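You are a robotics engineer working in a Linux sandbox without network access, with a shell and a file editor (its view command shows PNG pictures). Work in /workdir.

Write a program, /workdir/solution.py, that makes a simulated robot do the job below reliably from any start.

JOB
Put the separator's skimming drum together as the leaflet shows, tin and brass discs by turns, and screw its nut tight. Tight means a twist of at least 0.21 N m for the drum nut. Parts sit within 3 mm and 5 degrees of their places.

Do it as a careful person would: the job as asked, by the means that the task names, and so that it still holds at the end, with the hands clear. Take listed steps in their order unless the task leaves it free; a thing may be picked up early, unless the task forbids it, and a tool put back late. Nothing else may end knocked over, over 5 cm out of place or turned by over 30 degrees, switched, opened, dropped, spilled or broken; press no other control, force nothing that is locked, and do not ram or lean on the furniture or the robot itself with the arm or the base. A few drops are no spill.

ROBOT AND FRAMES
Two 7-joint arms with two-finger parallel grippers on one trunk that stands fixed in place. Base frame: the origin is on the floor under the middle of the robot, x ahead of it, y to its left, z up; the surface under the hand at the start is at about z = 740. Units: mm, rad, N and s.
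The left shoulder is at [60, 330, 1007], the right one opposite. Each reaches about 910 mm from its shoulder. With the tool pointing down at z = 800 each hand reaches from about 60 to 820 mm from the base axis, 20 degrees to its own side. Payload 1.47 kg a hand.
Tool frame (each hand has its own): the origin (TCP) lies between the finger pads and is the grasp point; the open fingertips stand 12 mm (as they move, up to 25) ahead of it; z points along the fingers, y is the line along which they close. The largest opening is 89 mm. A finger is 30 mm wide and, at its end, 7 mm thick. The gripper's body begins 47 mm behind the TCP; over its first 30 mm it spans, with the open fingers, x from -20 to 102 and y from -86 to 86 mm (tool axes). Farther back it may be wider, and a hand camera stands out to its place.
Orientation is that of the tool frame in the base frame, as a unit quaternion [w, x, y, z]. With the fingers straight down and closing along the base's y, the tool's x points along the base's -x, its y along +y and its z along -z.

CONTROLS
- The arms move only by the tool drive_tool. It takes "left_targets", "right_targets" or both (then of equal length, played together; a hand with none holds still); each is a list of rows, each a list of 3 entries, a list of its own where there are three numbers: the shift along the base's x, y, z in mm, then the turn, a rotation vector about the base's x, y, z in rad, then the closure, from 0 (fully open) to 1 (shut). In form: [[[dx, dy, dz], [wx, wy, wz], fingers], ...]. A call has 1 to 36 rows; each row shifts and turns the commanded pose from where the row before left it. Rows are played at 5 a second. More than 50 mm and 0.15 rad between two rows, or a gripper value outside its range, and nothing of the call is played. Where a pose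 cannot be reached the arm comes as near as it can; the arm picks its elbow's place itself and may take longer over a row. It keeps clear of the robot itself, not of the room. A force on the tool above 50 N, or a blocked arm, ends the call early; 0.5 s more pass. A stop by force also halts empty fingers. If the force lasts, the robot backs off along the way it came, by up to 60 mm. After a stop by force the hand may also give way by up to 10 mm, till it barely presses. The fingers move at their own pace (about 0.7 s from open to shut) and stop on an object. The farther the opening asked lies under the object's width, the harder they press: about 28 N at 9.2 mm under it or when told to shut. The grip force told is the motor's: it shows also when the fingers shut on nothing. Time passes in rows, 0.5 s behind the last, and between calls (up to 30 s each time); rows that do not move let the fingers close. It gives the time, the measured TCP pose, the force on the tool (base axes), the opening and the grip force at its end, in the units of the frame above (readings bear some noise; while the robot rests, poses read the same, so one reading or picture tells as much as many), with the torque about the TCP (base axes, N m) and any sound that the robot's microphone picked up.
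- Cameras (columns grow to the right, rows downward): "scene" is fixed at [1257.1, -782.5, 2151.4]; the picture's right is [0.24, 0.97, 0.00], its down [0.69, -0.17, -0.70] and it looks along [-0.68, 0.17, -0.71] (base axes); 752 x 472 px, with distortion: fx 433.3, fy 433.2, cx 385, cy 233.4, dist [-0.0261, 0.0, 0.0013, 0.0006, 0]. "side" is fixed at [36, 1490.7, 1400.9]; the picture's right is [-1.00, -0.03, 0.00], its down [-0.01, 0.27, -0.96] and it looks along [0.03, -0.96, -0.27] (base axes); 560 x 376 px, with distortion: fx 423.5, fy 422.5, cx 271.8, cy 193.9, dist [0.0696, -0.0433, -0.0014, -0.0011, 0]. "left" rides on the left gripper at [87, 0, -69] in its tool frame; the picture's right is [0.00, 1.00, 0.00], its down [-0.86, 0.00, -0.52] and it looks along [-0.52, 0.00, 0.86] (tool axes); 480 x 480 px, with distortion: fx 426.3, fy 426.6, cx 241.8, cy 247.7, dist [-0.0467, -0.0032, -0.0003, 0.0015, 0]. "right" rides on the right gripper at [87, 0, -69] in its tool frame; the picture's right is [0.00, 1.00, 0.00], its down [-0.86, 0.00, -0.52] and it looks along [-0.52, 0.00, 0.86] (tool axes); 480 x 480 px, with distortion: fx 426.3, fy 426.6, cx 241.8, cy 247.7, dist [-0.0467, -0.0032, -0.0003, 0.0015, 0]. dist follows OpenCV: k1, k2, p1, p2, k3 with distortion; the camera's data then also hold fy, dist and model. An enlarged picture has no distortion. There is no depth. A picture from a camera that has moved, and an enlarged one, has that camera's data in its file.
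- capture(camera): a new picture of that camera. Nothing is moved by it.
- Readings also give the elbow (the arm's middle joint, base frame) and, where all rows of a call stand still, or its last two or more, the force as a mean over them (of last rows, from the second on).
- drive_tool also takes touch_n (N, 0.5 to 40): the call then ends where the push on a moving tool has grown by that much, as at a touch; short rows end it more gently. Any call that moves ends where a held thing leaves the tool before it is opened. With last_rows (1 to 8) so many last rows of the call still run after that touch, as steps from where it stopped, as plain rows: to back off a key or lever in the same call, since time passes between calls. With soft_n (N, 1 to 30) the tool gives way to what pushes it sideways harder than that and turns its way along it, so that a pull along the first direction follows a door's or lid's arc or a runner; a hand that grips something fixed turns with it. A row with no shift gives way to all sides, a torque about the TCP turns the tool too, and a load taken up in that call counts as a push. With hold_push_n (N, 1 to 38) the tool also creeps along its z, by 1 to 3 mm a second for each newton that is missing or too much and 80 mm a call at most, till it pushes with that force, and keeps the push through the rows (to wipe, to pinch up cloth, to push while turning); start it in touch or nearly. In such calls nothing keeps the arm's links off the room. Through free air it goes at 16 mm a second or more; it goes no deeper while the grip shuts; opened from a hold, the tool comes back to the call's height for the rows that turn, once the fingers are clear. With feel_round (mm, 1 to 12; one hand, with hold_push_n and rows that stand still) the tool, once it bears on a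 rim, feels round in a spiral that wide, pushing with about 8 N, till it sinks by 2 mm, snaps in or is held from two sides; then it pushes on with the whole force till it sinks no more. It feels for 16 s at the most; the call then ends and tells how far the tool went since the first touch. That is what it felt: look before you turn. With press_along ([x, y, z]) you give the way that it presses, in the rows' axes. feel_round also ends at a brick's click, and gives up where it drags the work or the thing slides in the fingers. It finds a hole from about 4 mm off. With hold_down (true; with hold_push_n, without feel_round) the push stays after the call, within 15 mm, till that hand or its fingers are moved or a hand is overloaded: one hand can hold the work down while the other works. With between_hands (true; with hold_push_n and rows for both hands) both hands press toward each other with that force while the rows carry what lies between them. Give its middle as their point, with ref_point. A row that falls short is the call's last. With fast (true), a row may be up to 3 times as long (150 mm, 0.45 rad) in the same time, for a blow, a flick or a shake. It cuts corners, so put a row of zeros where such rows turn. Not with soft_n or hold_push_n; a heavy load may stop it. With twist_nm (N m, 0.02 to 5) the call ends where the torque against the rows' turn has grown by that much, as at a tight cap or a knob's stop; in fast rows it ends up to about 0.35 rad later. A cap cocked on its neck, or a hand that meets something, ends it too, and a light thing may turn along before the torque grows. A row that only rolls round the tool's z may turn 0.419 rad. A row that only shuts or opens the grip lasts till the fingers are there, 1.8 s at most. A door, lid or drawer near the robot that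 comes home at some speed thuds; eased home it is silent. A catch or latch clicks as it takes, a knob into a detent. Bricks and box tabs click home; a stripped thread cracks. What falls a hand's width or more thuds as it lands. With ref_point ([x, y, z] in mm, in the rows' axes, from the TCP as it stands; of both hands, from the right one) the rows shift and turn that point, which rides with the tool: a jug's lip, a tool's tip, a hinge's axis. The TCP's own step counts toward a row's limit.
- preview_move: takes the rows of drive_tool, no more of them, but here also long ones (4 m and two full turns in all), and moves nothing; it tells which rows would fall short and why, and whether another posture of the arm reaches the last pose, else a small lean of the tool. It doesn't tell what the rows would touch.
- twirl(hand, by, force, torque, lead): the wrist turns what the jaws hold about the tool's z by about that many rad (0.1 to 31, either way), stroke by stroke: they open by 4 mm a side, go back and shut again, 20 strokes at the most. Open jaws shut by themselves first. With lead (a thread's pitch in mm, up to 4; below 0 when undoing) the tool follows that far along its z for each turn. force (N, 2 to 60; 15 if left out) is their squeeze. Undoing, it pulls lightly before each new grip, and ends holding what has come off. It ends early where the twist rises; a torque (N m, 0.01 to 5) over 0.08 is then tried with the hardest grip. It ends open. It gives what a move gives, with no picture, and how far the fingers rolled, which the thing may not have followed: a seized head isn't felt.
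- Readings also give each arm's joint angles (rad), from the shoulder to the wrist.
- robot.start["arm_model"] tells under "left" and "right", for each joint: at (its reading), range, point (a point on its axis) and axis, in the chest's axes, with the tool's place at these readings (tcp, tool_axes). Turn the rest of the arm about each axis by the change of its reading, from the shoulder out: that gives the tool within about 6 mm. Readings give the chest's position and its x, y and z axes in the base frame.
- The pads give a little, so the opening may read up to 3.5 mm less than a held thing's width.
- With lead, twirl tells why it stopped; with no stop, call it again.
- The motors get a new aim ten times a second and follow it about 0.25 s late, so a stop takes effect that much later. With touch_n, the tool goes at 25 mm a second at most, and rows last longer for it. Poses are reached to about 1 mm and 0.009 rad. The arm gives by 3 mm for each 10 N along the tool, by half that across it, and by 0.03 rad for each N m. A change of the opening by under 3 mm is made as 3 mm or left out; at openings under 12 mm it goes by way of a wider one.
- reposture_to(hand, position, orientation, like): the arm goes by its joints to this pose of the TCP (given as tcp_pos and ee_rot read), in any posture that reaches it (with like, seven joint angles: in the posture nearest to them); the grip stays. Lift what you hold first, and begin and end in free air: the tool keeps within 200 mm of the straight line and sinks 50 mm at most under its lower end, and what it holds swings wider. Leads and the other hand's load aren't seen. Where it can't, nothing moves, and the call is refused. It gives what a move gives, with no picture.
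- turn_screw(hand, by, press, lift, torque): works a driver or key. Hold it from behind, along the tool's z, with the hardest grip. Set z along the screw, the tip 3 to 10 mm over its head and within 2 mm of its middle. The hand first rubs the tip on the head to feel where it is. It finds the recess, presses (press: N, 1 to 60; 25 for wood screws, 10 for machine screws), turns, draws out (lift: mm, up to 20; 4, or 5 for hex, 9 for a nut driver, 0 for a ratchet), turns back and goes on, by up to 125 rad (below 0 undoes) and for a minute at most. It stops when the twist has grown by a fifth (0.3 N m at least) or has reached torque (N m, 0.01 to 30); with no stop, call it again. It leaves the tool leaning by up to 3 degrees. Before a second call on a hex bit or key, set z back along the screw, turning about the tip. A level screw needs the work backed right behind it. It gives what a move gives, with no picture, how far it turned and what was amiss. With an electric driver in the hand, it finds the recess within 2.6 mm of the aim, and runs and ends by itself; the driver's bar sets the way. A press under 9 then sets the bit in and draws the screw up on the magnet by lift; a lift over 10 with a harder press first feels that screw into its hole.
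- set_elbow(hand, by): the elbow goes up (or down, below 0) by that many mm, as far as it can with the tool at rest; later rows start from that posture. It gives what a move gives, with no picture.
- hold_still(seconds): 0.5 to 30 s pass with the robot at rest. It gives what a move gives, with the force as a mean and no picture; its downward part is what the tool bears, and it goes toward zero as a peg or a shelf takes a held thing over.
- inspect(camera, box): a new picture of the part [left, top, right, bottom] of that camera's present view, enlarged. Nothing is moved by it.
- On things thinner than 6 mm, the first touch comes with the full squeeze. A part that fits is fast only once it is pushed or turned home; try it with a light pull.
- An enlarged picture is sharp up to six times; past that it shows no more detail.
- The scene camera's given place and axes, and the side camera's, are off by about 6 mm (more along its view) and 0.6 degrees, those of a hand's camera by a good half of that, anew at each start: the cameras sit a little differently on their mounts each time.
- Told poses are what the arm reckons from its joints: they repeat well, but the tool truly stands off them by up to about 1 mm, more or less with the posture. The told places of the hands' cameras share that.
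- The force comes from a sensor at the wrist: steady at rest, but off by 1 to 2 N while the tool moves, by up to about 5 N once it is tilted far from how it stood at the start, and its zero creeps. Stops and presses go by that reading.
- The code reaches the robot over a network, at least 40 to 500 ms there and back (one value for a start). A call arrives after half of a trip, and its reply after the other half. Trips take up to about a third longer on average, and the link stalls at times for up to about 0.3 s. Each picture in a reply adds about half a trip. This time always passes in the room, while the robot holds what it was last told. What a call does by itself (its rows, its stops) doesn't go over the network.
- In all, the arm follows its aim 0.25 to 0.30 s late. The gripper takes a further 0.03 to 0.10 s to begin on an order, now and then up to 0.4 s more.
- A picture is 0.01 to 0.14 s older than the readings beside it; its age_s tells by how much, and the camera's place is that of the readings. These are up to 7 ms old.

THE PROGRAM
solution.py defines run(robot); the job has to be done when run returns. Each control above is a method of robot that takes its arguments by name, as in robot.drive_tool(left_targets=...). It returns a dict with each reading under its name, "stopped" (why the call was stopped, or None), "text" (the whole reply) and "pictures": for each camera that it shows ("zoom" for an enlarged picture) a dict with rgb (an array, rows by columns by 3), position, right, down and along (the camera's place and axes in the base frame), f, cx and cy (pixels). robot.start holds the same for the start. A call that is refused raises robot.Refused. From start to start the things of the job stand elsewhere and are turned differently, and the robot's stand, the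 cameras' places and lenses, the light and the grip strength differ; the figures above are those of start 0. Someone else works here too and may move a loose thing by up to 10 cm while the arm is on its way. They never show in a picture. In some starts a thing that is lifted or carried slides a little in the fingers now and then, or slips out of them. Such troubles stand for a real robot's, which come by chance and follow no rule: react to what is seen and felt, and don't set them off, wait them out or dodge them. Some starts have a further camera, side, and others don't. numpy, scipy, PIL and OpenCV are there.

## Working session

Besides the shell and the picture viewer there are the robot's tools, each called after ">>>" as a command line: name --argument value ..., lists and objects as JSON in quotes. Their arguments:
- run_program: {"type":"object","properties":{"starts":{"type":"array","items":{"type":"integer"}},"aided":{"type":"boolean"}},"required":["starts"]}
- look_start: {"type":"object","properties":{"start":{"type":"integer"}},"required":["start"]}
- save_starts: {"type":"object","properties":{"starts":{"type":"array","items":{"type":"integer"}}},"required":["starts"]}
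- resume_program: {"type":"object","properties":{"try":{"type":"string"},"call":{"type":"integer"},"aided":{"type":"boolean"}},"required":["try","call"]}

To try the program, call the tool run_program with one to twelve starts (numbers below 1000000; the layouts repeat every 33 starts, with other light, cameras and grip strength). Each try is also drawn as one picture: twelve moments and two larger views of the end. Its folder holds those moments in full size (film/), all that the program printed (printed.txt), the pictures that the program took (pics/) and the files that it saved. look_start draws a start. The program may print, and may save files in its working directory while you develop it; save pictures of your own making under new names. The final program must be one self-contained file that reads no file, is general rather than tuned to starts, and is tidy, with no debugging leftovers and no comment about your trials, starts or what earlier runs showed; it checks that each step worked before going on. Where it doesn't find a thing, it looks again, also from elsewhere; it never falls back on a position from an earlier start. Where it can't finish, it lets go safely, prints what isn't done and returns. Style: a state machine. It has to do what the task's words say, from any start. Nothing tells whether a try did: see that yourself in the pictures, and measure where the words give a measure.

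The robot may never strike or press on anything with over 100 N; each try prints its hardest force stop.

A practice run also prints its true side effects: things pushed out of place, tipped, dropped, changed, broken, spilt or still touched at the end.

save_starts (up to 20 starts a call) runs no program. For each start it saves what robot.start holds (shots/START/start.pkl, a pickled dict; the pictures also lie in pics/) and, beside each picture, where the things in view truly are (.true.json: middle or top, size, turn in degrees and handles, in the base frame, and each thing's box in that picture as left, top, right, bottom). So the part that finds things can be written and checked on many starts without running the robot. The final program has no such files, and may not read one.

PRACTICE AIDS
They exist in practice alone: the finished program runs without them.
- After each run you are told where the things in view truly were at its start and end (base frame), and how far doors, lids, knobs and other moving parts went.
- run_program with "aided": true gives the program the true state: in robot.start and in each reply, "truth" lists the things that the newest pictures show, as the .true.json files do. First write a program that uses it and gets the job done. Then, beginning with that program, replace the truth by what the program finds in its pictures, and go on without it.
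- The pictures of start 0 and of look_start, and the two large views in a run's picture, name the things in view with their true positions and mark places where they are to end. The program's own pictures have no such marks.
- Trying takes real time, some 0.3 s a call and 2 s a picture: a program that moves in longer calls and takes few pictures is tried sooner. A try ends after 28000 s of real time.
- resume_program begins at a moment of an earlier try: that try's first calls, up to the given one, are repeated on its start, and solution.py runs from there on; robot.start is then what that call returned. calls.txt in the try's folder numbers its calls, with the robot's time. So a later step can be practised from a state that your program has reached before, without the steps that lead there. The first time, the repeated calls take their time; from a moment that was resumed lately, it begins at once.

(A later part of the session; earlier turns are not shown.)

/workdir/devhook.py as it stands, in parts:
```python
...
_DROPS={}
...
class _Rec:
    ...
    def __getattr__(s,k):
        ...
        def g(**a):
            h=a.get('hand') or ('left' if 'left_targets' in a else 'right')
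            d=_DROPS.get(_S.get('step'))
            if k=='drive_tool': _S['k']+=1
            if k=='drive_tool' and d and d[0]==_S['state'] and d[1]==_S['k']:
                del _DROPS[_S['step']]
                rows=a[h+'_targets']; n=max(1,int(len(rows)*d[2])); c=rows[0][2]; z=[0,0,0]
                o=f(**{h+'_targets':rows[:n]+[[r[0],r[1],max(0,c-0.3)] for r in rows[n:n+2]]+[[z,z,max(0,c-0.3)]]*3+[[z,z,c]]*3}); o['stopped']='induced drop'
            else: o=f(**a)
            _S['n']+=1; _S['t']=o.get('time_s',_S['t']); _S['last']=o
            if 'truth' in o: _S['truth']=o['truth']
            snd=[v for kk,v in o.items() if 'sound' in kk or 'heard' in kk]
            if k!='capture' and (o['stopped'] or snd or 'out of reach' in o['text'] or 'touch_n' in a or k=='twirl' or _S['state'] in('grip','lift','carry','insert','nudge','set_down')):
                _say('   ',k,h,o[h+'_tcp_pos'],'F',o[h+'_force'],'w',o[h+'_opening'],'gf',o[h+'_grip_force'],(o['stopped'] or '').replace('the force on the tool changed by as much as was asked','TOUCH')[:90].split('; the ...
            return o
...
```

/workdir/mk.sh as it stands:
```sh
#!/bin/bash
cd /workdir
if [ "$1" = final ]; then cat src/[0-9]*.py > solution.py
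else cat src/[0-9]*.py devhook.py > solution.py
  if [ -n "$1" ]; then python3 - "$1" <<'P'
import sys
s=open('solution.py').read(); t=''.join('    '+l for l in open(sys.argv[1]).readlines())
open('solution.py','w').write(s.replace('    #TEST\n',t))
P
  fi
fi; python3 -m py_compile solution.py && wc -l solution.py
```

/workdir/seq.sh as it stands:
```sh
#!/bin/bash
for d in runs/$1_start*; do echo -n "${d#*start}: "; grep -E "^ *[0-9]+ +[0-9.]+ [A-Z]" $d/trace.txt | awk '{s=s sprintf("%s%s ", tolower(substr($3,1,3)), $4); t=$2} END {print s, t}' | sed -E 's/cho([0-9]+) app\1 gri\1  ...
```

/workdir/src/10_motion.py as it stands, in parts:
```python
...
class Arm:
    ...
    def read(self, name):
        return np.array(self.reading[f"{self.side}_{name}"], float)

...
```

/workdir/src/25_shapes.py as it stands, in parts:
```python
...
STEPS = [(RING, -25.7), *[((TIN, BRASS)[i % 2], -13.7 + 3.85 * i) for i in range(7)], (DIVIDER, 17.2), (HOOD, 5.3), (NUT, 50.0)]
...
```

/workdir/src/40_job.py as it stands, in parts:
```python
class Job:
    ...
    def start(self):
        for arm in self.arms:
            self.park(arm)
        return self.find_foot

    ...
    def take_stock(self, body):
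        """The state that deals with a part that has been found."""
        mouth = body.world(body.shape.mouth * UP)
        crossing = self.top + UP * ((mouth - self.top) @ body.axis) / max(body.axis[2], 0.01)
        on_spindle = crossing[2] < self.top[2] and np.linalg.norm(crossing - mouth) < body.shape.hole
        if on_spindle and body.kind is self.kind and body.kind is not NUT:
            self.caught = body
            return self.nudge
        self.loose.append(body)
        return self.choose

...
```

>>> run_program --starts '[28,29,30,31]' --aided true

```text
start 28: the program ran to its end; ended at 954 s after 425 calls; force stops 0; side effects: none; picture: runs/033_start28/film.png
truly, at the start (base frame, mm): sealing ring middle [730.0, 130.0, 762.0], turned -90.0 degrees; tin disc middle [555.0, 125.0, 775.0], turned -90.0 degrees; brass disc middle [555.0, -105.0, 775.0], turned -90.0 degrees; tin disc middle [555.0, 215.0, 775.0], turned -90.0 degrees; brass disc middle [555.0, -195.0, 775.0], turned -90.0 degrees; tin disc middle [640.0, 125.0, 775.0], turned -90.0 degrees; brass disc middle [640.0, -105.0, 775.0], turned -90.0 degrees; tin disc middle [640.0, 215.0, 775.0], turned -90.0 degrees; dividing disc middle [640.0, -195.0, 779.0], turned -90.0 degrees; drum hood middle [766.0, -172.0, 781.0], turned -78.0 degrees; drum nut middle [753.0, -31.0, 758.0], turned -64.0 degrees; drum foot middle [600.0, 10.0, 800.0], turned -90.0 degrees; drying board middle [640.0, 10.0, 763.0], turned -90.0 degrees
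truly, at the end (base frame, mm): sealing ring middle [600.0, 10.0, 774.0], turned -86.0 degrees; tin disc middle [600.0, 9.0, 794.0], turned -87.0 degrees; brass disc middle [600.0, 10.0, 798.0], turned -87.0 degrees; brass disc middle [600.0, 10.0, 806.0], turned -87.0 degrees; tin disc middle [600.0, 10.0, 786.0], turned -87.0 degrees; brass disc middle [600.0, 10.0, 790.0], turned -87.0 degrees; dividing disc middle [600.0, 10.0, 818.0], turned -88.0 degrees; drum hood middle [600.0, 9.0, 805.0], turned -98.0 degrees; drum nut middle [600.0, 10.0, 841.0], turned 144.0 degrees
truly, parts that move: brown mailer left inner wall turns from 90 (shut) to 0 (open) degrees: 0 at the start, 0 to 0 on the way, 0 at the end; brown mailer left front ear turns from 90 (shut) to 0 (open) degrees: -0 at the start, -0 to -0 on the way, -0 at the end; brown mailer front wall turns from 90 (shut) to 0 (open) degrees: 0 at the start, 0 to 0 on the way, 0 at the end; brown mailer back wall turns from 90 (shut) to 0 (open) degrees: 0 at the start, 0 to 0 on the way, 0 at the end; brown mailer lid turns from 90 (shut) to 0 (open) degrees: 0 at the start, 0 to 0 on the way, 0 at the end; brown mailer tuck flap turns from 90 (shut) to 0 (open) degrees: 0 at the start, 0 to 0 on the way, 0 at the end
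step 11

start 29: the program ran to its end; ended at 1004 s after 438 calls; force stops 0; side effects: none; picture: runs/033_start29/film.png
truly, at the start (base frame, mm): sealing ring middle [730.0, 130.0, 762.0], turned -90.0 degrees; tin disc middle [555.0, 125.0, 775.0], turned -90.0 degrees; brass disc middle [555.0, -105.0, 775.0], turned -90.0 degrees; tin disc middle [555.0, 215.0, 775.0], turned -90.0 degrees; brass disc middle [555.0, -195.0, 775.0], turned -90.0 degrees; tin disc middle [640.0, 125.0, 775.0], turned -90.0 degrees; brass disc middle [640.0, -105.0, 775.0], turned -90.0 degrees; tin disc middle [640.0, 215.0, 775.0], turned -90.0 degrees; dividing disc middle [640.0, -195.0, 779.0], turned -90.0 degrees; drum hood middle [766.0, -193.0, 781.0], turned -81.0 degrees; drum nut middle [773.0, 41.0, 758.0], turned 40.0 degrees
truly, at the end (base frame, mm): sealing ring middle [600.0, 10.0, 774.0], turned -91.0 degrees; tin disc middle [601.0, 10.0, 794.0], turned -89.0 degrees; brass disc middle [601.0, 10.0, 798.0], turned -88.0 degrees; tin disc middle [601.0, 10.0, 810.0], turned -91.0 degrees; brass disc middle [601.0, 10.0, 806.0], turned -89.0 degrees; tin disc middle [601.0, 10.0, 786.0], turned -89.0 degrees; brass disc middle [601.0, 10.0, 790.0], turned -88.0 degrees; tin disc middle [601.0, 10.0, 802.0], turned 152.0 degrees; dividing disc middle [601.0, 9.0, 818.0], turned -90.0 degrees; drum hood middle [600.0, 10.0, 805.0], turned -70.0 degrees; drum nut middle [600.0, 10.0, 841.0], turned 23.0 degrees
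truly, parts that move: brown mailer right front ear turns from 90 (shut) to 0 (open) degrees: -0 at the start, -0 to -0 on the way, -0 at the end; brown mailer right outer wall turns from 90 (shut) to 0 (open) degrees: 0 at the start, 0 to 0 on the way, 0 at the end; brown mailer right back ear turns from 90 (shut) to 0 (open) degrees: 0 at the start, 0 to 0 on the way, 0 at the end; brown mailer right lid wing turns from 90 (shut) to 0 (open) degrees: 0 at the start, 0 to 0 on the way, 0 at the end
step 11

start 30: the program ran to its end; ended at 527 s after 300 calls; force stops 0; side effects: none; picture: runs/033_start30/film.png
truly, at the start (base frame, mm): sealing ring middle [730.0, 130.0, 762.0], turned -90.0 degrees; tin disc middle [555.0, 125.0, 775.0], turned -90.0 degrees; brass disc middle [555.0, -105.0, 775.0], turned -90.0 degrees; tin disc middle [555.0, 215.0, 775.0], turned -90.0 degrees; brass disc middle [555.0, -195.0, 775.0], turned -90.0 degrees; tin disc middle [640.0, 125.0, 775.0], turned -90.0 degrees; brass disc middle [640.0, -105.0, 775.0], turned -90.0 degrees; tin disc middle [640.0, 215.0, 775.0], turned -90.0 degrees; dividing disc middle [640.0, -195.0, 779.0], turned -90.0 degrees; drum hood middle [764.0, -139.0, 781.0], turned -169.0 degrees; drum nut middle [754.0, -35.0, 758.0], turned 74.0 degrees; drum foot middle [600.0, 10.0, 800.0], turned -90.0 degrees; drying board middle [640.0, 10.0, 763.0], turned -90.0 degrees
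truly, at the end (base frame, mm): sealing ring middle [594.0, 10.0, 821.0], turned -94.0 degrees; tin disc middle [555.0, 125.0, 775.0], turned -90.0 degrees; brass disc middle [555.0, -105.0, 775.0], turned -90.0 degrees; tin disc middle [555.0, 215.0, 775.0], turned -90.0 degrees; brass disc middle [555.0, -195.0, 775.0], turned -90.0 degrees; tin disc middle [640.0, 125.0, 775.0], turned -90.0 degrees; brass disc middle [640.0, -105.0, 775.0], turned -90.0 degrees; tin disc middle [640.0, 215.0, 775.0], turned -90.0 degrees; dividing disc middle [640.0, -195.0, 779.0], turned -90.0 degrees; drum hood middle [764.0, -139.0, 781.0], turned -169.0 degrees; drum nut middle [754.0, -35.0, 758.0], turned 74.0 degrees
truly, parts that move: brown mailer left inner wall turns from 90 (shut) to 0 (open) degrees: 0 at the start, 0 to 0 on the way, 0 at the end; brown mailer left front ear turns from 90 (shut) to 0 (open) degrees: -0 at the start, -0 to -0 on the way, -0 at the end
Not done: sealing ring, tin disc, brass disc, tin disc, brass disc, tin disc, brass disc, tin disc, dividing disc, drum hood, drum nut and tightening the nut
give_up 0 518.5
step 0

start 31: the program ran to its end; ended at 1035 s after 455 calls; force stops 0; side effects: none; picture: runs/033_start31/film.png
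truly, at the start (base frame, mm): sealing ring middle [730.0, 230.0, 762.0], turned -90.0 degrees; tin disc middle [555.0, 225.0, 775.0], turned -90.0 degrees; brass disc middle [555.0, -5.0, 775.0], turned -90.0 degrees; tin disc middle [555.0, 315.0, 775.0], turned -90.0 degrees; brass disc middle [555.0, -95.0, 775.0], turned -90.0 degrees; tin disc middle [640.0, 225.0, 775.0], turned -90.0 degrees; brass disc middle [640.0, -5.0, 775.0], turned -90.0 degrees; tin disc middle [640.0, 315.0, 775.0], turned -90.0 degrees; dividing disc middle [640.0, -95.0, 779.0], turned -90.0 degrees; drum hood middle [750.0, -73.0, 781.0], turned 104.0 degrees; drum nut middle [752.0, 84.0, 758.0], turned 43.0 degrees; drum foot middle [600.0, 110.0, 800.0], turned -90.0 degrees; drying board middle [640.0, 110.0, 763.0], turned -90.0 degrees
truly, at the end (base frame, mm): sealing ring middle [599.0, 109.0, 774.0], turned -96.0 degrees; dividing disc middle [600.0, 110.0, 818.0], turned -90.0 degrees; drum hood middle [601.0, 110.0, 805.0], turned 103.0 degrees; drum nut middle [600.0, 110.0, 841.0], turned 9.0 degrees; drum foot middle [600.0, 110.0, 800.0], turned -89.0 degrees; drying board middle [640.0, 110.0, 763.0], turned -90.0 degrees
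truly, parts that move: brown mailer back wall turns from 90 (shut) to 0 (open) degrees: 0 at the start, 0 to 0 on the way, 0 at the end; brown mailer front wall turns from 90 (shut) to 0 (open) degrees: 0 at the start, 0 to 0 on the way, 0 at the end; work kitchen light switch turns from 0 (shut) to 14 (open) degrees: 14 at the start, 14 to 14 on the way, 14 at the end; brown mailer lid turns from 90 (shut) to 0 (open) degrees: 0 at the start, 0 to 0 on the way, 0 at the end
step 11
```

```bash
cd /workdir && ./seq.sh 033 | cut -c1-520; grep -h "left the tool" runs/033*/trace.txt | cut -c1-140; awk '/ALIGN 0 try/{f=1} f' runs/033_start30/trace.txt | grep -E "pic\*2|grasp|^ *[0-9]+ +[0-9.]+ (GRIP|LIFT|NUDGE|SET|CARRY)|TOUCH" | cut -c1-150 | head -24
```

```text
28: cho app gri lif car los cho sea 0+ nud che cho app gri lif car ali los che 2+ 3+ 4+ 5+ 6+ cho app gri lif car los cho sea 7+ cho app gri lif car los cho sea 8+ cho app gri lif car los cho sea cho app gri lif car set cho sea cho app cho sea 9+ cho app gri lif car los che cho sea 10+ scr che scr che scr che scr fin  949.9
29: cho app gri lif car los cho sea nud che nud che nud che 1+ cho app gri lif car los cho sea 2+ 3+ 4+ cho app gri lif car ali los che cho sea cho app gri lif tur car ali ins rel che 6+ 7+ cho app gri lif car los cho sea 8+ cho app gri lif car los che cho sea 9+ cho app gri lif los cho sea 10+ scr che scr che scr che scr fin  1000.4
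30: cho app gri lif car ali los che nud che nud che nud che nud che nud che nud che nud che nud che nud che nud che nud che nud che nud che nud che nud che nud giv fin  518.5
31: cho app gri lif car los cho sea 0+ cho app gri lif car ali los che cho sea cho app gri lif tur car ali ins rel che 2+ 3+ 4+ cho app gri lif car los cho sea 5+ 6+ 7+ cho app gri lif car los cho sea 8+ cho app gri lif los cho sea cho app gri lif car los cho sea 9+ cho app gri lif los cho sea cho app cho sea 10+ scr che scr che scr che scr fin  1031.3
 336  659.9     drive_tool right [755.5, -73.4, 821.9] F [0.5, 0.4, 0.3] w 55.8 gf 0.1 row 1 (right hand): the held thing left the tool  
  58   97.0   pic*2 17 sealing ring [592.6   7.4 800.6] d [-7.8 -2.  21.2] tilt 75.7 q 0.25 red err [ -1.4  -2.6 -20.4] (tilt 76 yaw -94.0)
  58   97.0   pic*2 17 sealing ring [593.9  10.  820.7] d [ -6.5   0.6 -16.9] tilt 75.8 q 0.83 red err [-0.1  0.  -0.3] (tilt 76 yaw -94.0)
  58   97.0 NUDGE 0 try 1
  74  124.6   pic*2 22 sealing ring [589.1  -1.5 775. ] d [-11.3 -10.7  -4.3] tilt 86.4 q 0.22 red err [ -4.9 -11.5 -46. ] (tilt 76 yaw -94.0)
  74  124.6   pic*2 22 sealing ring [593.5   9.9 820.4] d [ -6.9   0.7 -17. ] tilt 75.8 q 0.67 red err [-0.5 -0.1 -0.6] (tilt 76 yaw -94.0)
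  74  124.6 NUDGE 0 try 2
  90  151.7   pic*2 27 sealing ring [591.1  10.3 794.7] d [-9.5  0.8 15.4] tilt 72.9 q 0.18 red err [ -2.9   0.3 -26.3] (tilt 76 yaw -94.0)
  90  151.7   pic*2 27 sealing ring [593.7   9.9 820.7] d [ -6.9   0.4 -16.8] tilt 75.8 q 0.79 red err [-0.3 -0.1 -0.3] (tilt 76 yaw -94.0)
  90  151.7 NUDGE 0 try 3
 106  178.6   pic*2 32 sealing ring [591.9  14.4 791.7] d [-8.4  4.8 12.5] tilt 75.3 q 0.19 red err [ -2.1   4.4 -29.3] (tilt 76 yaw -94.0)
 106  178.6   pic*2 32 sealing ring [593.5   9.6 820.3] d [ -6.7   0.1 -17.2] tilt 75.8 q 0.65 red err [-0.5 -0.4 -0.7] (tilt 76 yaw -94.0)
 106  178.6 NUDGE 0 try 4
 122  205.6   pic*2 37 sealing ring [592.3   8.  802.4] d [-8.1 -1.6 23.3] tilt 75.2 q 0.26 red err [ -1.7  -2.  -18.6] (tilt 76 yaw -94.0)
 122  205.6   pic*2 37 sealing ring [593.7   9.8 820.2] d [ -6.8   0.2 -17.2] tilt 75.7 q 0.69 red err [-0.3 -0.2 -0.8] (tilt 76 yaw -94.0)
 122  205.6 NUDGE 0 try 5
 138  233.1   pic*2 42 sealing ring [591.8  14.  791.2] d [-8.4  4.5 12.1] tilt 75.0 q 0.22 red err [ -2.2   4.  -29.8] (tilt 76 yaw -94.0)
 138  233.1   pic*2 42 sealing ring [593.5   9.5 820. ] d [ -6.7  -0.  -17.3] tilt 75.8 q 0.61 red err [-0.5 -0.5 -1. ] (tilt 76 yaw -94.0)
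 138  233.1 NUDGE 0 try 6
 154  260.4   pic*2 47 sealing ring [589.3   1.4 775.4] d [-11.1  -8.2  -3.9] tilt 85.7 q 0.23 red err [ -4.7  -8.6 -45.6] (tilt 76 yaw -94.0)
 154  260.4   pic*2 47 sealing ring [593.5   9.5 820.1] d [ -7.   -0.1 -17.4] tilt 75.8 q 0.64 red err [-0.5 -0.5 -0.9] (tilt 76 yaw -94.0)
 154  260.4 NUDGE 0 try 7
 170  287.7   pic*2 52 sealing ring [592.1  13.8 794.3] d [-8.3  4.3 15.1] tilt 75.3 q 0.21 red err [ -1.9   3.8 -26.7] (tilt 76 yaw -94.0)
 170  287.7   pic*2 52 sealing ring [593.7   9.9 820.4] d [ -6.7   0.4 -17. ] tilt 75.7 q 0.73 red err [-0.3 -0.1 -0.6] (tilt 76 yaw -94.0)
 170  287.7 NUDGE 0 try 8
```

```bash
cd /workdir && sed -i 's/if on_spindle and body.kind is self.kind and body.kind is not NUT:/if on_spindle and body.tilt < 0.8 and body.kind is self.kind and body.kind is not NUT:/' src/40_job.py; awk '/CHOOSE 9 try 0/{f=1} /CHOOSE 10 try 0/{f=0} f' runs/033_start28/trace.txt | awk '/LOST/{f=1} f' | grep -vE "pic\*1.*q 0.[0-4]|drive_tool.*gf [0-9.]* *$|CHOOSE" | cut -c1-150 | head -32; echo; awk '/LOST 10/{f=1} f' runs/033_start31/trace.txt | grep -vE "pic\*1.*q 0.[0-4]|drive_tool.*gf [0-9.]* *$|CHOOSE" | cut -c1-150 | head -16
```

```text
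 293  539.0 LOST 9 try 1
 294  540.7 SEARCH 9 try 2
 296  543.0   pic*1 75 drum hood [718.9  22.3 781.6] d [-9.9 -5.6 14. ] tilt 125.0 q 0.77 grey err [-0.1 -1.7  0.6] (tilt 125 yaw 74.0)
 296  543.0   pic*1 75 drum hood [599.1  12.9 779.7] d [  0.7 -10.4  12.1] tilt 162.1 q 0.56 grey err [-119.9  -11.1   -1.3] (tilt 125 yaw 74.0)
 300  554.3   pic*2 76 drum hood [717.8  24.2 783.5] d [-1.   1.9  1.8] tilt 124.6 q 0.67 grey err [-1.2  0.2  2.5] (tilt 125 yaw 74.0)
 300  554.3   grasp left [721.8  26.3 799.4] z [ 50.  45. -74.] x [-60. -44. -67.] 0
 300  554.3 APPROACH 9 try 3
 303  567.9   pic 78 drum hood [718.2  23.8 782.2] d [ 0.4 -0.3 -1.3] tilt 125.8 q 0.89 grey err [-0.8 -0.2  1.2] (tilt 125 yaw 74.0)
 305  570.0   pic 79 drum hood [718.3  24.3 781.8] d [ 0.   0.4 -0.3] tilt 125.7 q 0.76 grey err [-0.7  0.3  0.8] (tilt 125 yaw 74.0)
 305  570.0 GRIP 9 try 3
 308  577.6 LIFT 9 try 3
 310  580.6 CARRY 9 try 3
 310  580.6 SET_DOWN 9 try 3
 315  594.0 SEARCH 9 try 4
 317  597.7   pic*1 80 drum hood [720.1 254.  782.9] d [ 3.2  0.7 15.3] tilt 0.4 q 0.92 grey err [0.1 1.  1.9] (tilt 0 yaw -100.0)
 321  610.4   pic*2 81 drum hood [719.7 252.8 781.5] d [-0.5 -1.1 -1.5] tilt 0.2 q 0.77 grey err [-0.3 -0.2  0.5] (tilt 0 yaw -100.0)
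 321  610.4   grasp left [719.8 252.8 785.1] z [   0.   -0. -100.] x [100.   0.   0.] 0
 321  610.4 APPROACH 9 try 5
 324  618.3   pic 83 drum hood [720.1 253.1 781.7] d [0.4 0.2 0.3] tilt 0.5 q 0.75 grey err [0.1 0.1 0.7] (tilt 0 yaw -100.0)
 326  620.6   pic 84 drum hood [723.1 248.7 782.5] d [ 3.  -4.3  0.8] tilt 1.4 q 0.18 grey err [29.1 10.7  1.5] (tilt 0 yaw -99.0)
 326  620.6 SEARCH 9 try 6
 329  624.9   pic*1 85 drum hood [694.1 238.1 782.5] d [ 2.9  1.8 14.9] tilt 0.7 q 0.88 grey err [0.1 0.1 1.5] (tilt 0 yaw -99.0)
 333  636.7   pic*2 86 drum hood [694.3 237.2 781.6] d [ 0.2 -0.9 -1. ] tilt 0.1 q 0.80 grey err [ 0.3 -0.8  0.6] (tilt 0 yaw -99.0)
 333  636.7   grasp left [694.2 237.2 785.2] z [  -0.    0. -100.] x [100.   2.  -0.] 0
 333  636.7 APPROACH 9 try 7
 336  644.9   pic 88 drum hood [694.3 237.6 781.6] d [0.1 0.4 0. ] tilt 0.6 q 0.76 grey err [ 0.3 -0.4  0.6] (tilt 0 yaw -99.0)
 338  647.3   pic 89 drum hood [694.5 237.5 781.8] d [ 0.1 -0.1  0.2] tilt 0.3 q 0.78 grey err [ 0.5 -0.5  0.8] (tilt 0 yaw -99.0)
 338  647.3 GRIP 9 try 7
 341  654.5 LIFT 9 try 7
 343  657.5 CARRY 9 try 7
 345  660.7   pic 90 drum hood [558.3   7.6 891.3] d [-1.  -0.2 -0.1] tilt 0.1 q 0.68 grey err [ 0.3 -0.4  1.3] (tilt 0 yaw -99.0)
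 345  660.7   pic 90 drum foot [599.3   9.3 800.4] d [-0.2 -0.4 -0.2] tilt 0.0 q 0.86 grey err [-0.7 -0.7  0.4] (tilt 0 yaw -90.0)

 393  782.6 LOST 10 try 1
 394  784.3 SEARCH 10 try 2
 397  787.6   pic*1 104 drum nut [750.9  82.9 753.6] d [  0.7  -0.2 -13.9] tilt 0.3 q 0.99 yellow err [-2.1 -1.1 -4.4] (tilt 0 yaw 37.0)
 397  787.6   pic*1 104 drum nut [559.8 218.3 769.2] d [-0.6  1.1  1.8] tilt 87.0 q 0.53 red err [-193.2  134.3   11.2] (tilt 0 yaw 37.0)
 397  787.6   pic*1 104 drum nut [641.1  -5.9 768.8] d [ 0.6 -0.4  1.3] tilt 59.9 q 0.50 grey err [-111.9  -89.9   10.8] (tilt 0 yaw 37.0)
 397  787.6   pic*1 104 drum nut [644.  207.  766.1] d [ 0.6 -6.6 -1.4] tilt 85.3 q 0.58 grey err [-109.   123.     8.1] (tilt 0 yaw 37.0)
 401  796.4   pic*2 105 drum nut [751.7  83.2 759.5] d [0.8 0.2 5.9] tilt 0.9 q 0.79 yellow err [-1.3 -0.8  1.5] (tilt 0 yaw 37.0)
 401  796.4   grasp left [754.9  82.2 780.9] z [ 22.  -6. -97.] x [ 94. -27.  22.] 0
 401  796.4 APPROACH 10 try 3
 404  803.2   pic 107 drum nut [753.3  83.2 761.8] d [1.6 0.  2.3] tilt 0.3 q 0.74 yellow err [ 0.3 -0.8  3.8] (tilt 0 yaw 37.0)
 406  805.5   pic 108 drum nut [755.4  83.5 760.3] d [ 2.1  0.3 -1.5] tilt 0.3 q 0.02 grey err [ 32.4 -48.5   2.3] (tilt 0 yaw 39.0)
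 406  805.5 SEARCH 10 try 4
 409  810.1   pic*1 109 drum nut [722.4 130.2 765.3] d [ 0.3 -0.5 -2.2] tilt 6.7 q 0.86 yellow err [-0.6 -1.8  7.3] (tilt 0 yaw 39.0)
 409  810.1   pic*1 109 drum nut [640.2  -6.2 765.9] d [-0.5 -1.1 -1.6] tilt 4.3 q 0.55 grey err [ -82.8 -138.2    7.9] (tilt 0 yaw 39.0)
 409  810.1   pic*1 109 drum nut [648.6 215.5 767.3] d [ 3.6  1.2 -0.2] tilt 70.8 q 0.61 grey err [-74.4  83.5   9.3] (tilt 0 yaw 39.0)
 413  818.9   pic*2 110 drum nut [722.6 130.9 759.5] d [ 0.1  0.7 -5.8] tilt 0.2 q 0.80 yellow err [-0.4 -1.1  1.5] (tilt 0 yaw 39.0)
```

```bash
cd /workdir && python3 - <<'E'
s=open('devhook.py').read()
s=s.replace("d=_DROPS.get(_S.get('step'))","d=(_DROPS.get(_S.get('step')) or [None])[0]").replace("del _DROPS[_S['step']]","del _DROPS[_S['step']][0]")
open('devhook.py','w').write(s)
E
cat > t_drop3.txt <<'E'
del STEPS[1:9]
_r=_random.Random(round(float(robot.start['left_tcp_pos'][0])*10))
_d=lambda:_r.choice([('carry',1,_r.uniform(.1,.9)),('carry',1,_r.uniform(.1,.9)),('lift',2,_r.uniform(.3,1)),('align',1,_r.uniform(.1,.9))])
_DROPS.update({1:[_d()],2:[_d(),_d(),_d()]})
def screw():
    job.step+=1; return job.finish
job.screw=screw
E
./mk.sh t_drop3.txt
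```

```text
1232 solution.py
```

>>> run_program --starts '[32,35,38,47,51,54]' --aided true

```text
start 32: the program ran to its end; ended at 259 s after 154 calls; force stops 0; side effects: none; picture: runs/034_start32/film.png
truly, at the start (base frame, mm): sealing ring middle [730.0, 130.0, 762.0], turned -90.0 degrees; tin disc middle [555.0, 125.0, 775.0], turned -90.0 degrees; brass disc middle [555.0, -105.0, 775.0], turned -90.0 degrees; tin disc middle [555.0, 215.0, 775.0], turned -90.0 degrees; brass disc middle [555.0, -195.0, 775.0], turned -90.0 degrees; tin disc middle [640.0, 125.0, 775.0], turned -90.0 degrees; brass disc middle [640.0, -105.0, 775.0], turned -90.0 degrees; tin disc middle [640.0, 215.0, 775.0], turned -90.0 degrees; dividing disc middle [640.0, -195.0, 779.0], turned -90.0 degrees; drum hood middle [730.0, -201.0, 781.0], turned -105.0 degrees; drum nut middle [744.0, -46.0, 758.0], turned -174.0 degrees; drum foot middle [600.0, 10.0, 800.0], turned -90.0 degrees; drying board middle [640.0, 10.0, 763.0], turned -90.0 degrees
truly, at the end (base frame, mm): sealing ring middle [601.0, 10.0, 774.0], turned -92.0 degrees; tin disc middle [555.0, 125.0, 775.0], turned -90.0 degrees; brass disc middle [555.0, -105.0, 775.0], turned -90.0 degrees; tin disc middle [555.0, 215.0, 775.0], turned -90.0 degrees; brass disc middle [555.0, -195.0, 775.0], turned -90.0 degrees; tin disc middle [640.0, 125.0, 775.0], turned -90.0 degrees; brass disc middle [640.0, -105.0, 775.0], turned -90.0 degrees; tin disc middle [640.0, 215.0, 775.0], turned -90.0 degrees; dividing disc middle [640.0, -195.0, 779.0], turned -90.0 degrees; drum hood middle [601.0, 10.0, 805.0], turned -105.0 degrees; drum nut middle [600.0, 10.0, 850.0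], turned -147.0 degrees; work kitchen light switch middle [901.0, 510.0, 1100.0], turned to 14.0 degrees (shut 0.0, open 14.0); hall light switch middle [901.0, 605.0, 1100.0], turned to 14.0 degrees (shut 0.0, open 14.0); key dish middle [765.0, 740.0, 856.0], turned -77.0 degrees; yellow t-shirt middle [643.0, 319.0, 572.0], its own corners (two of the hem, then the upper outer ends) [[564.0, 315.0, 541.0], [636.0, 323.0, 541.0], [692.0, 221.0, 541.0], [588.0, 396.0, 541.0]], the middle of its top edge [727.0, 297.0, 545.0], 21% lying open
truly, parts that move: work kitchen light switch turns from 0 (shut) to 14 (open) degrees: 14 at the start, 14 to 14 on the way, 14 at the end; brown mailer left inner wall turns from 90 (shut) to 0 (open) degrees: 0 at the start, 0 to 0 on the way, 0 at the end; brown mailer left outer wall turns from 90 (shut) to 0 (open) degrees: 0 at the start, 0 to 0 on the way, 0 at the end; brown mailer left back ear turns from 90 (shut) to 0 (open) degrees: 0 at the start, 0 to 0 on the way, 0 at the end; brown mailer lid turns from 90 (shut) to 0 (open) degrees: 0 at the start, 0 to 0 on the way, 0 at the end; brown mailer back wall turns from 90 (shut) to 0 (open) degrees: 0 at the start, 0 to 0 on the way, 0 at the end; hall light switch turns from 0 (shut) to 14 (open) degrees: 14 at the start, 14 to 14 on the way, 14 at the end
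step 3

start 35: the program ran to its end; ended at 276 s after 143 calls; force stops 0; side effects: none; picture: runs/034_start35/film.png
truly, at the start (base frame, mm): sealing ring middle [730.0, 130.0, 762.0], turned -90.0 degrees; tin disc middle [555.0, 125.0, 775.0], turned -90.0 degrees; brass disc middle [555.0, -105.0, 775.0], turned -90.0 degrees; tin disc middle [555.0, 215.0, 775.0], turned -90.0 degrees; brass disc middle [555.0, -195.0, 775.0], turned -90.0 degrees; tin disc middle [640.0, 125.0, 775.0], turned -90.0 degrees; brass disc middle [640.0, -105.0, 775.0], turned -90.0 degrees; tin disc middle [640.0, 215.0, 775.0], turned -90.0 degrees; dividing disc middle [640.0, -195.0, 779.0], turned -90.0 degrees; drum hood middle [730.0, -84.0, 781.0], turned -56.0 degrees; drum nut middle [772.0, 40.0, 758.0], turned 51.0 degrees; drum foot middle [600.0, 10.0, 800.0], turned -90.0 degrees; drying board middle [640.0, 10.0, 763.0], turned -90.0 degrees
truly, at the end (base frame, mm): sealing ring middle [600.0, 10.0, 774.0], turned -93.0 degrees; tin disc middle [555.0, 125.0, 775.0], turned -90.0 degrees; brass disc middle [555.0, -105.0, 775.0], turned -90.0 degrees; tin disc middle [555.0, 215.0, 775.0], turned -90.0 degrees; brass disc middle [555.0, -195.0, 775.0], turned -90.0 degrees; tin disc middle [640.0, 125.0, 775.0], turned -90.0 degrees; brass disc middle [638.0, -105.0, 775.0], turned -99.0 degrees; tin disc middle [640.0, 215.0, 775.0], turned -90.0 degrees; dividing disc middle [639.0, -196.0, 779.0], turned -84.0 degrees; drum hood middle [600.0, 10.0, 805.0], turned -76.0 degrees; drum nut middle [600.0, 10.0, 850.0], turned 42.0 degrees; work kitchen light switch middle [901.0, 510.0, 1100.0], turned to 14.0 degrees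 (shut 0.0, open 14.0); key dish middle [765.0, 740.0, 856.0], turned -77.0 degrees
truly, parts that move: work kitchen light switch turns from 0 (shut) to 14 (open) degrees: 14 at the start, 14 to 14 on the way, 14 at the end; brown mailer lid turns from 90 (shut) to 0 (open) degrees: 0 at the start, 0 to 0 on the way, 0 at the end; brown mailer back wall turns from 90 (shut) to 0 (open) degrees: 0 at the start, 0 to 0 on the way, 0 at the end
step 3

start 38: the program ran to its end; ended at 349 s after 186 calls; force stops 0; side effects: drum nut on the floor; picture: runs/034_start38/film.png
truly, at the start (base frame, mm): sealing ring middle [730.0, 180.0, 762.0], turned -90.0 degrees; tin disc middle [555.0, 175.0, 775.0], turned -90.0 degrees; brass disc middle [555.0, -55.0, 775.0], turned -90.0 degrees; tin disc middle [555.0, 265.0, 775.0], turned -90.0 degrees; brass disc middle [555.0, -145.0, 775.0], turned -90.0 degrees; tin disc middle [640.0, 175.0, 775.0], turned -90.0 degrees; brass disc middle [640.0, -55.0, 775.0], turned -90.0 degrees; tin disc middle [640.0, 265.0, 775.0], turned -90.0 degrees; dividing disc middle [640.0, -145.0, 779.0], turned -90.0 degrees; drum hood middle [737.0, -79.0, 781.0], turned -80.0 degrees; drum nut middle [775.0, 12.0, 758.0], turned -38.0 degrees; drum foot middle [600.0, 60.0, 800.0], turned -90.0 degrees; drying board middle [640.0, 60.0, 763.0], turned -90.0 degrees
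truly, at the end (base frame, mm): tin disc middle [555.0, 175.0, 775.0], turned -90.0 degrees; brass disc middle [555.0, -55.0, 775.0], turned -90.0 degrees; tin disc middle [555.0, 265.0, 775.0], turned -90.0 degrees; brass disc middle [555.0, -145.0, 775.0], turned -90.0 degrees; tin disc middle [640.0, 175.0, 775.0], turned -90.0 degrees; brass disc middle [641.0, -57.0, 779.0], turned -109.0 degrees; tin disc middle [640.0, 265.0, 775.0], turned -90.0 degrees; dividing disc middle [640.0, -145.0, 779.0], turned -90.0 degrees; drum hood middle [601.0, 61.0, 805.0], turned -77.0 degrees; drum foot middle [600.0, 60.0, 800.0], turned -90.0 degrees; drying board middle [640.0, 60.0, 763.0], turned -90.0 degrees
truly, parts that move: brown mailer back wall turns from 90 (shut) to 0 (open) degrees: 0 at the start, 0 to 0 on the way, 0 at the end; brown mailer lid turns from 90 (shut) to 0 (open) degrees: 0 at the start, 0 to 0 on the way, 0 at the end; brown mailer tuck flap turns from 90 (shut) to 0 (open) degrees: 0 at the start, 0 to 0 on the way, 0 at the end; brown mailer front wall turns from 90 (shut) to 0 (open) degrees: 0 at the start, 0 to 0 on the way, 0 at the end
Not done: drum nut and tightening the nut
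give_up 2 346.1
step 2

start 47: the program ran to its end; ended at 349 s after 168 calls; force stops 0; side effects: drum nut on the floor; picture: runs/034_start47/film.png
truly, at the start (base frame, mm): sealing ring middle [730.0, 80.0, 762.0], turned -90.0 degrees; tin disc middle [555.0, 75.0, 775.0], turned -90.0 degrees; brass disc middle [555.0, -155.0, 775.0], turned -90.0 degrees; tin disc middle [555.0, 165.0, 775.0], turned -90.0 degrees; brass disc middle [555.0, -245.0, 775.0], turned -90.0 degrees; tin disc middle [640.0, 75.0, 775.0], turned -90.0 degrees; brass disc middle [640.0, -155.0, 775.0], turned -90.0 degrees; tin disc middle [640.0, 165.0, 775.0], turned -90.0 degrees; dividing disc middle [640.0, -245.0, 779.0], turned -90.0 degrees; drum hood middle [757.0, -183.0, 781.0], turned 92.0 degrees; drum nut middle [768.0, -61.0, 758.0], turned -43.0 degrees; drum foot middle [600.0, -40.0, 800.0], turned -90.0 degrees; drying board middle [640.0, -40.0, 763.0], turned -90.0 degrees
truly, at the end (base frame, mm): sealing ring middle [600.0, -40.0, 774.0], turned -90.0 degrees; tin disc middle [555.0, 75.0, 775.0], turned -90.0 degrees; brass disc middle [555.0, -155.0, 775.0], turned -90.0 degrees; tin disc middle [555.0, 165.0, 775.0], turned -90.0 degrees; brass disc middle [555.0, -245.0, 775.0], turned -90.0 degrees; tin disc middle [640.0, 75.0, 775.0], turned -90.0 degrees; brass disc middle [640.0, -155.0, 775.0], turned -90.0 degrees; tin disc middle [640.0, 165.0, 775.0], turned -90.0 degrees; dividing disc middle [640.0, -245.0, 779.0], turned -90.0 degrees; drum hood middle [600.0, -40.0, 805.0], turned 93.0 degrees; drum nut middle [291.0, 452.0, 15.0], turned -160.0 degrees; work kitchen light switch middle [901.0, 460.0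, 1100.0], turned to 14.0 degrees (shut 0.0, open 14.0); key dish middle [765.0, 690.0, 856.0], turned -77.0 degrees; hall light switch middle [901.0, 555.0, 1100.0], turned to 14.0 degrees (shut 0.0, open 14.0); drum foot middle [600.0, -40.0, 800.0], turned -90.0 degrees; shoe brush drawer middle [709.0, 705.0, 739.0], slid to 0.0 (shut 0.0, open 192.0)
truly, parts that move: shoe brush drawer slides from 0 (shut) to 192 (open) mm: 0 at the start, 0 to 0 on the way, 0 at the end; brown mailer back wall turns from 90 (shut) to 0 (open) degrees: 0 at the start, 0 to 0 on the way, 0 at the end; brown mailer lid turns from 90 (shut) to 0 (open) degrees: 0 at the start, 0 to 0 on the way, 0 at the end; brown mailer tuck flap turns from 90 (shut) to 0 (open) degrees: 0 at the start, 0 to 0 on the way, 0 at the end; brown mailer front wall turns from 90 (shut) to 0 (open) degrees: 0 at the start, 0 to 0 on the way, 0 at the end; work kitchen light switch turns from 0 (shut) to 14 (open) degrees: 14 at the start, 14 to 14 on the way, 14 at the end; hall light switch turns from 0 (shut) to 14 (open) degrees: 14 at the start, 14 to 14 on the way, 14 at the end
Not done: drum nut and tightening the nut
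give_up 2 345.8
step 2

start 51: the program ran to its end; ended at 372 s after 216 calls; force stops 0; side effects: none; picture: runs/034_start51/film.png
truly, at the start (base frame, mm): sealing ring middle [730.0, 130.0, 762.0], turned -90.0 degrees; tin disc middle [555.0, 125.0, 775.0], turned -90.0 degrees; brass disc middle [555.0, -105.0, 775.0], turned -90.0 degrees; tin disc middle [555.0, 215.0, 775.0], turned -90.0 degrees; brass disc middle [555.0, -195.0, 775.0], turned -90.0 degrees; tin disc middle [640.0, 125.0, 775.0], turned -90.0 degrees; brass disc middle [640.0, -105.0, 775.0], turned -90.0 degrees; tin disc middle [640.0, 215.0, 775.0], turned -90.0 degrees; dividing disc middle [640.0, -195.0, 779.0], turned -90.0 degrees; drum hood middle [730.0, -149.0, 781.0], turned -70.0 degrees; drum nut middle [770.0, 41.0, 758.0], turned 42.0 degrees; drum foot middle [600.0, 10.0, 800.0], turned -90.0 degrees; drying board middle [640.0, 10.0, 763.0], turned -90.0 degrees
truly, at the end (base frame, mm): tin disc middle [555.0, 125.0, 775.0], turned -90.0 degrees; brass disc middle [555.0, -105.0, 775.0], turned -90.0 degrees; tin disc middle [555.0, 215.0, 775.0], turned -90.0 degrees; brass disc middle [555.0, -195.0, 775.0], turned -90.0 degrees; tin disc middle [640.0, 125.0, 775.0], turned -90.0 degrees; brass disc middle [640.0, -105.0, 775.0], turned -90.0 degrees; tin disc middle [640.0, 215.0, 775.0], turned -90.0 degrees; dividing disc middle [640.0, -195.0, 779.0], turned -90.0 degrees; drum hood middle [600.0, 11.0, 805.0], turned -74.0 degrees; drum nut middle [694.0, 6.0, 758.0], turned 120.0 degrees
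truly, parts that move: brown mailer back wall turns from 90 (shut) to 0 (open) degrees: 0 at the start, 0 to 0 on the way, 0 at the end; brown mailer lid turns from 90 (shut) to 0 (open) degrees: 0 at the start, 0 to 0 on the way, 0 at the end; brown mailer front wall turns from 90 (shut) to 0 (open) degrees: 0 at the start, 0 to 0 on the way, 0 at the end
Not done: drum nut and tightening the nut
give_up 2 366.5
step 2

start 54: the program ran to its end; ended at 281 s after 181 calls; force stops 0; side effects: none; picture: runs/034_start54/film.png
truly, at the start (base frame, mm): sealing ring middle [730.0, 180.0, 762.0], turned -90.0 degrees; tin disc middle [555.0, 175.0, 775.0], turned -90.0 degrees; brass disc middle [555.0, -55.0, 775.0], turned -90.0 degrees; tin disc middle [555.0, 265.0, 775.0], turned -90.0 degrees; brass disc middle [555.0, -145.0, 775.0], turned -90.0 degrees; tin disc middle [640.0, 175.0, 775.0], turned -90.0 degrees; brass disc middle [640.0, -55.0, 775.0], turned -90.0 degrees; tin disc middle [640.0, 265.0, 775.0], turned -90.0 degrees; dividing disc middle [640.0, -145.0, 779.0], turned -90.0 degrees; drum hood middle [730.0, -60.0, 781.0], turned -90.0 degrees; drum nut middle [767.0, 114.0, 758.0], turned -53.0 degrees; key dish middle [765.0, 790.0, 856.0], turned -77.0 degrees; shoe brush middle [712.0, 808.0, 752.0], turned -90.0 degrees; shoe brush drawer middle [709.0, 805.0, 739.0], slid to 0.0 (shut 0.0, open 192.0); drum foot middle [600.0, 60.0, 800.0], turned -90.0 degrees
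truly, at the end (base frame, mm): sealing ring middle [600.0, 60.0, 774.0], turned -93.0 degrees; tin disc middle [555.0, 175.0, 775.0], turned -90.0 degrees; brass disc middle [555.0, -55.0, 775.0], turned -90.0 degrees; tin disc middle [555.0, 265.0, 775.0], turned -90.0 degrees; brass disc middle [555.0, -145.0, 775.0], turned -90.0 degrees; tin disc middle [640.0, 175.0, 775.0], turned -90.0 degrees; brass disc middle [645.0, -47.0, 777.0], turned -72.0 degrees; tin disc middle [640.0, 265.0, 775.0], turned -90.0 degrees; dividing disc middle [640.0, -145.0, 779.0], turned -90.0 degrees; drum hood middle [600.0, 60.0, 805.0], turned -109.0 degrees; drum nut middle [600.0, 60.0, 850.0], turned -43.0 degrees; work kitchen light switch middle [901.0, 560.0, 1100.0], turned to 14.0 degrees (shut 0.0, open 14.0); drum foot middle [600.0, 60.0, 800.0], turned -90.0 degrees; drying board middle [640.0, 60.0, 763.0], turned -90.0 degrees
truly, parts that move: shoe brush drawer slides from 0 (shut) to 192 (open) mm: 0 at the start, 0 to 0 on the way, 0 at the end; work kitchen light switch turns from 0 (shut) to 14 (open) degrees: 14 at the start, 14 to 14 on the way, 14 at the end; brown mailer back wall turns from 90 (shut) to 0 (open) degrees: 0 at the start, 0 to 0 on the way, 0 at the end; brown mailer lid turns from 90 (shut) to 0 (open) degrees: 0 at the start, 0 to 0 on the way, 0 at the end
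step 3
```

```bash
cd /workdir && ls && cat mk.sh seq.sh && wc -l src/*.py && ./seq.sh 034 | tail -40
```

```text
__pycache__
chk.py
chkstat.py
col.py
dev.py
devhook.py
dots.py
e1.py
e2.py
errs.py
explore1.py
explore2.py
kin.py
kin_explore.py
leads.py
lib.py
mk.sh
mont.py
nutfit.py
pics
plan2.py
plantest.py
pt.py
refit.py
requal.py
runs
seq.sh
shots
slides.py
solution.py
src
src_v1
start0
t1.py
t2.py
t3.py
t_drop1.txt
t_drop2.txt
t_drop3.txt
t_nutflip.txt
tints.py
under.py
v1.py
v2.py
v3.py
v4.py
v5.py
v6.py
view
vp.py
#!/bin/bash
cd /workdir
if [ "$1" = final ]; then cat src/[0-9]*.py > solution.py
else cat src/[0-9]*.py devhook.py > solution.py
  if [ -n "$1" ]; then python3 - "$1" <<'P'
import sys
s=open('solution.py').read(); t=''.join('    '+l for l in open(sys.argv[1]).readlines())
open('solution.py','w').write(s.replace('    #TEST\n',t))
P
  fi
fi; python3 -m py_compile solution.py && wc -l solution.py
#!/bin/bash
for d in runs/$1_start*; do echo -n "${d#*start}: "; grep -E "^ *[0-9]+ +[0-9.]+ [A-Z]" $d/trace.txt | awk '{s=s sprintf("%s%s ", tolower(substr($3,1,3)), $4); t=$2} END {print s, t}' | sed -E 's/cho([0-9]+) app\1 gri\1 lif\1 car\1 ali\1 ins\1 rel\1 che\1 /\1+ /g; s/sta0 fin0 sur0 //; s/([a-z]{3})([0-9]+) /\1 /g; s/cho app gri lif car ali ins rel che/OK/g'; done
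  153 src/10_motion.py
  287 src/20_vision.py
   50 src/25_shapes.py
   54 src/30_plan.py
  611 src/40_job.py
 1155 total
32: 0+ cho app gri lif car los cho sea 1+ cho app gri lif car los cho sea cho app gri lif car ali los che 2+ scr fin  256.0
35: 0+ cho app gri lif car los che cho sea cho app gri lif tur car ali ins rel che cho app gri lif los cho sea cho app gri lif car ali los che scr fin  272.3
38: 0+ nud che cho app cho sea cho app gri lif car los cho sea 1+ cho app gri lif car los che cho sea cho app cho app gri lif car los cho sea giv fin  346.1
47: 0+ cho app gri lif los cho sea 1+ cho app cho app gri lif car los cho sea cho app gri lif car los cho sea giv fin  345.8
51: 0+ cho app gri lif car ali los che cho app gri lif los cho sea cho app gri lif car los cho sea cho app cho app gri cho app gri cho app gri cho app gri cho app gri cho app gri cho app gri cho app gri cho app gri cho app cho app gri lif car los cho giv fin  366.5
54: 0+ cho app gri lif car los cho sea 1+ cho app gri lif los cho sea cho app gri lif los cho sea cho app gri lif los cho sea cho app cho sea 2+ scr fin  278.6
```

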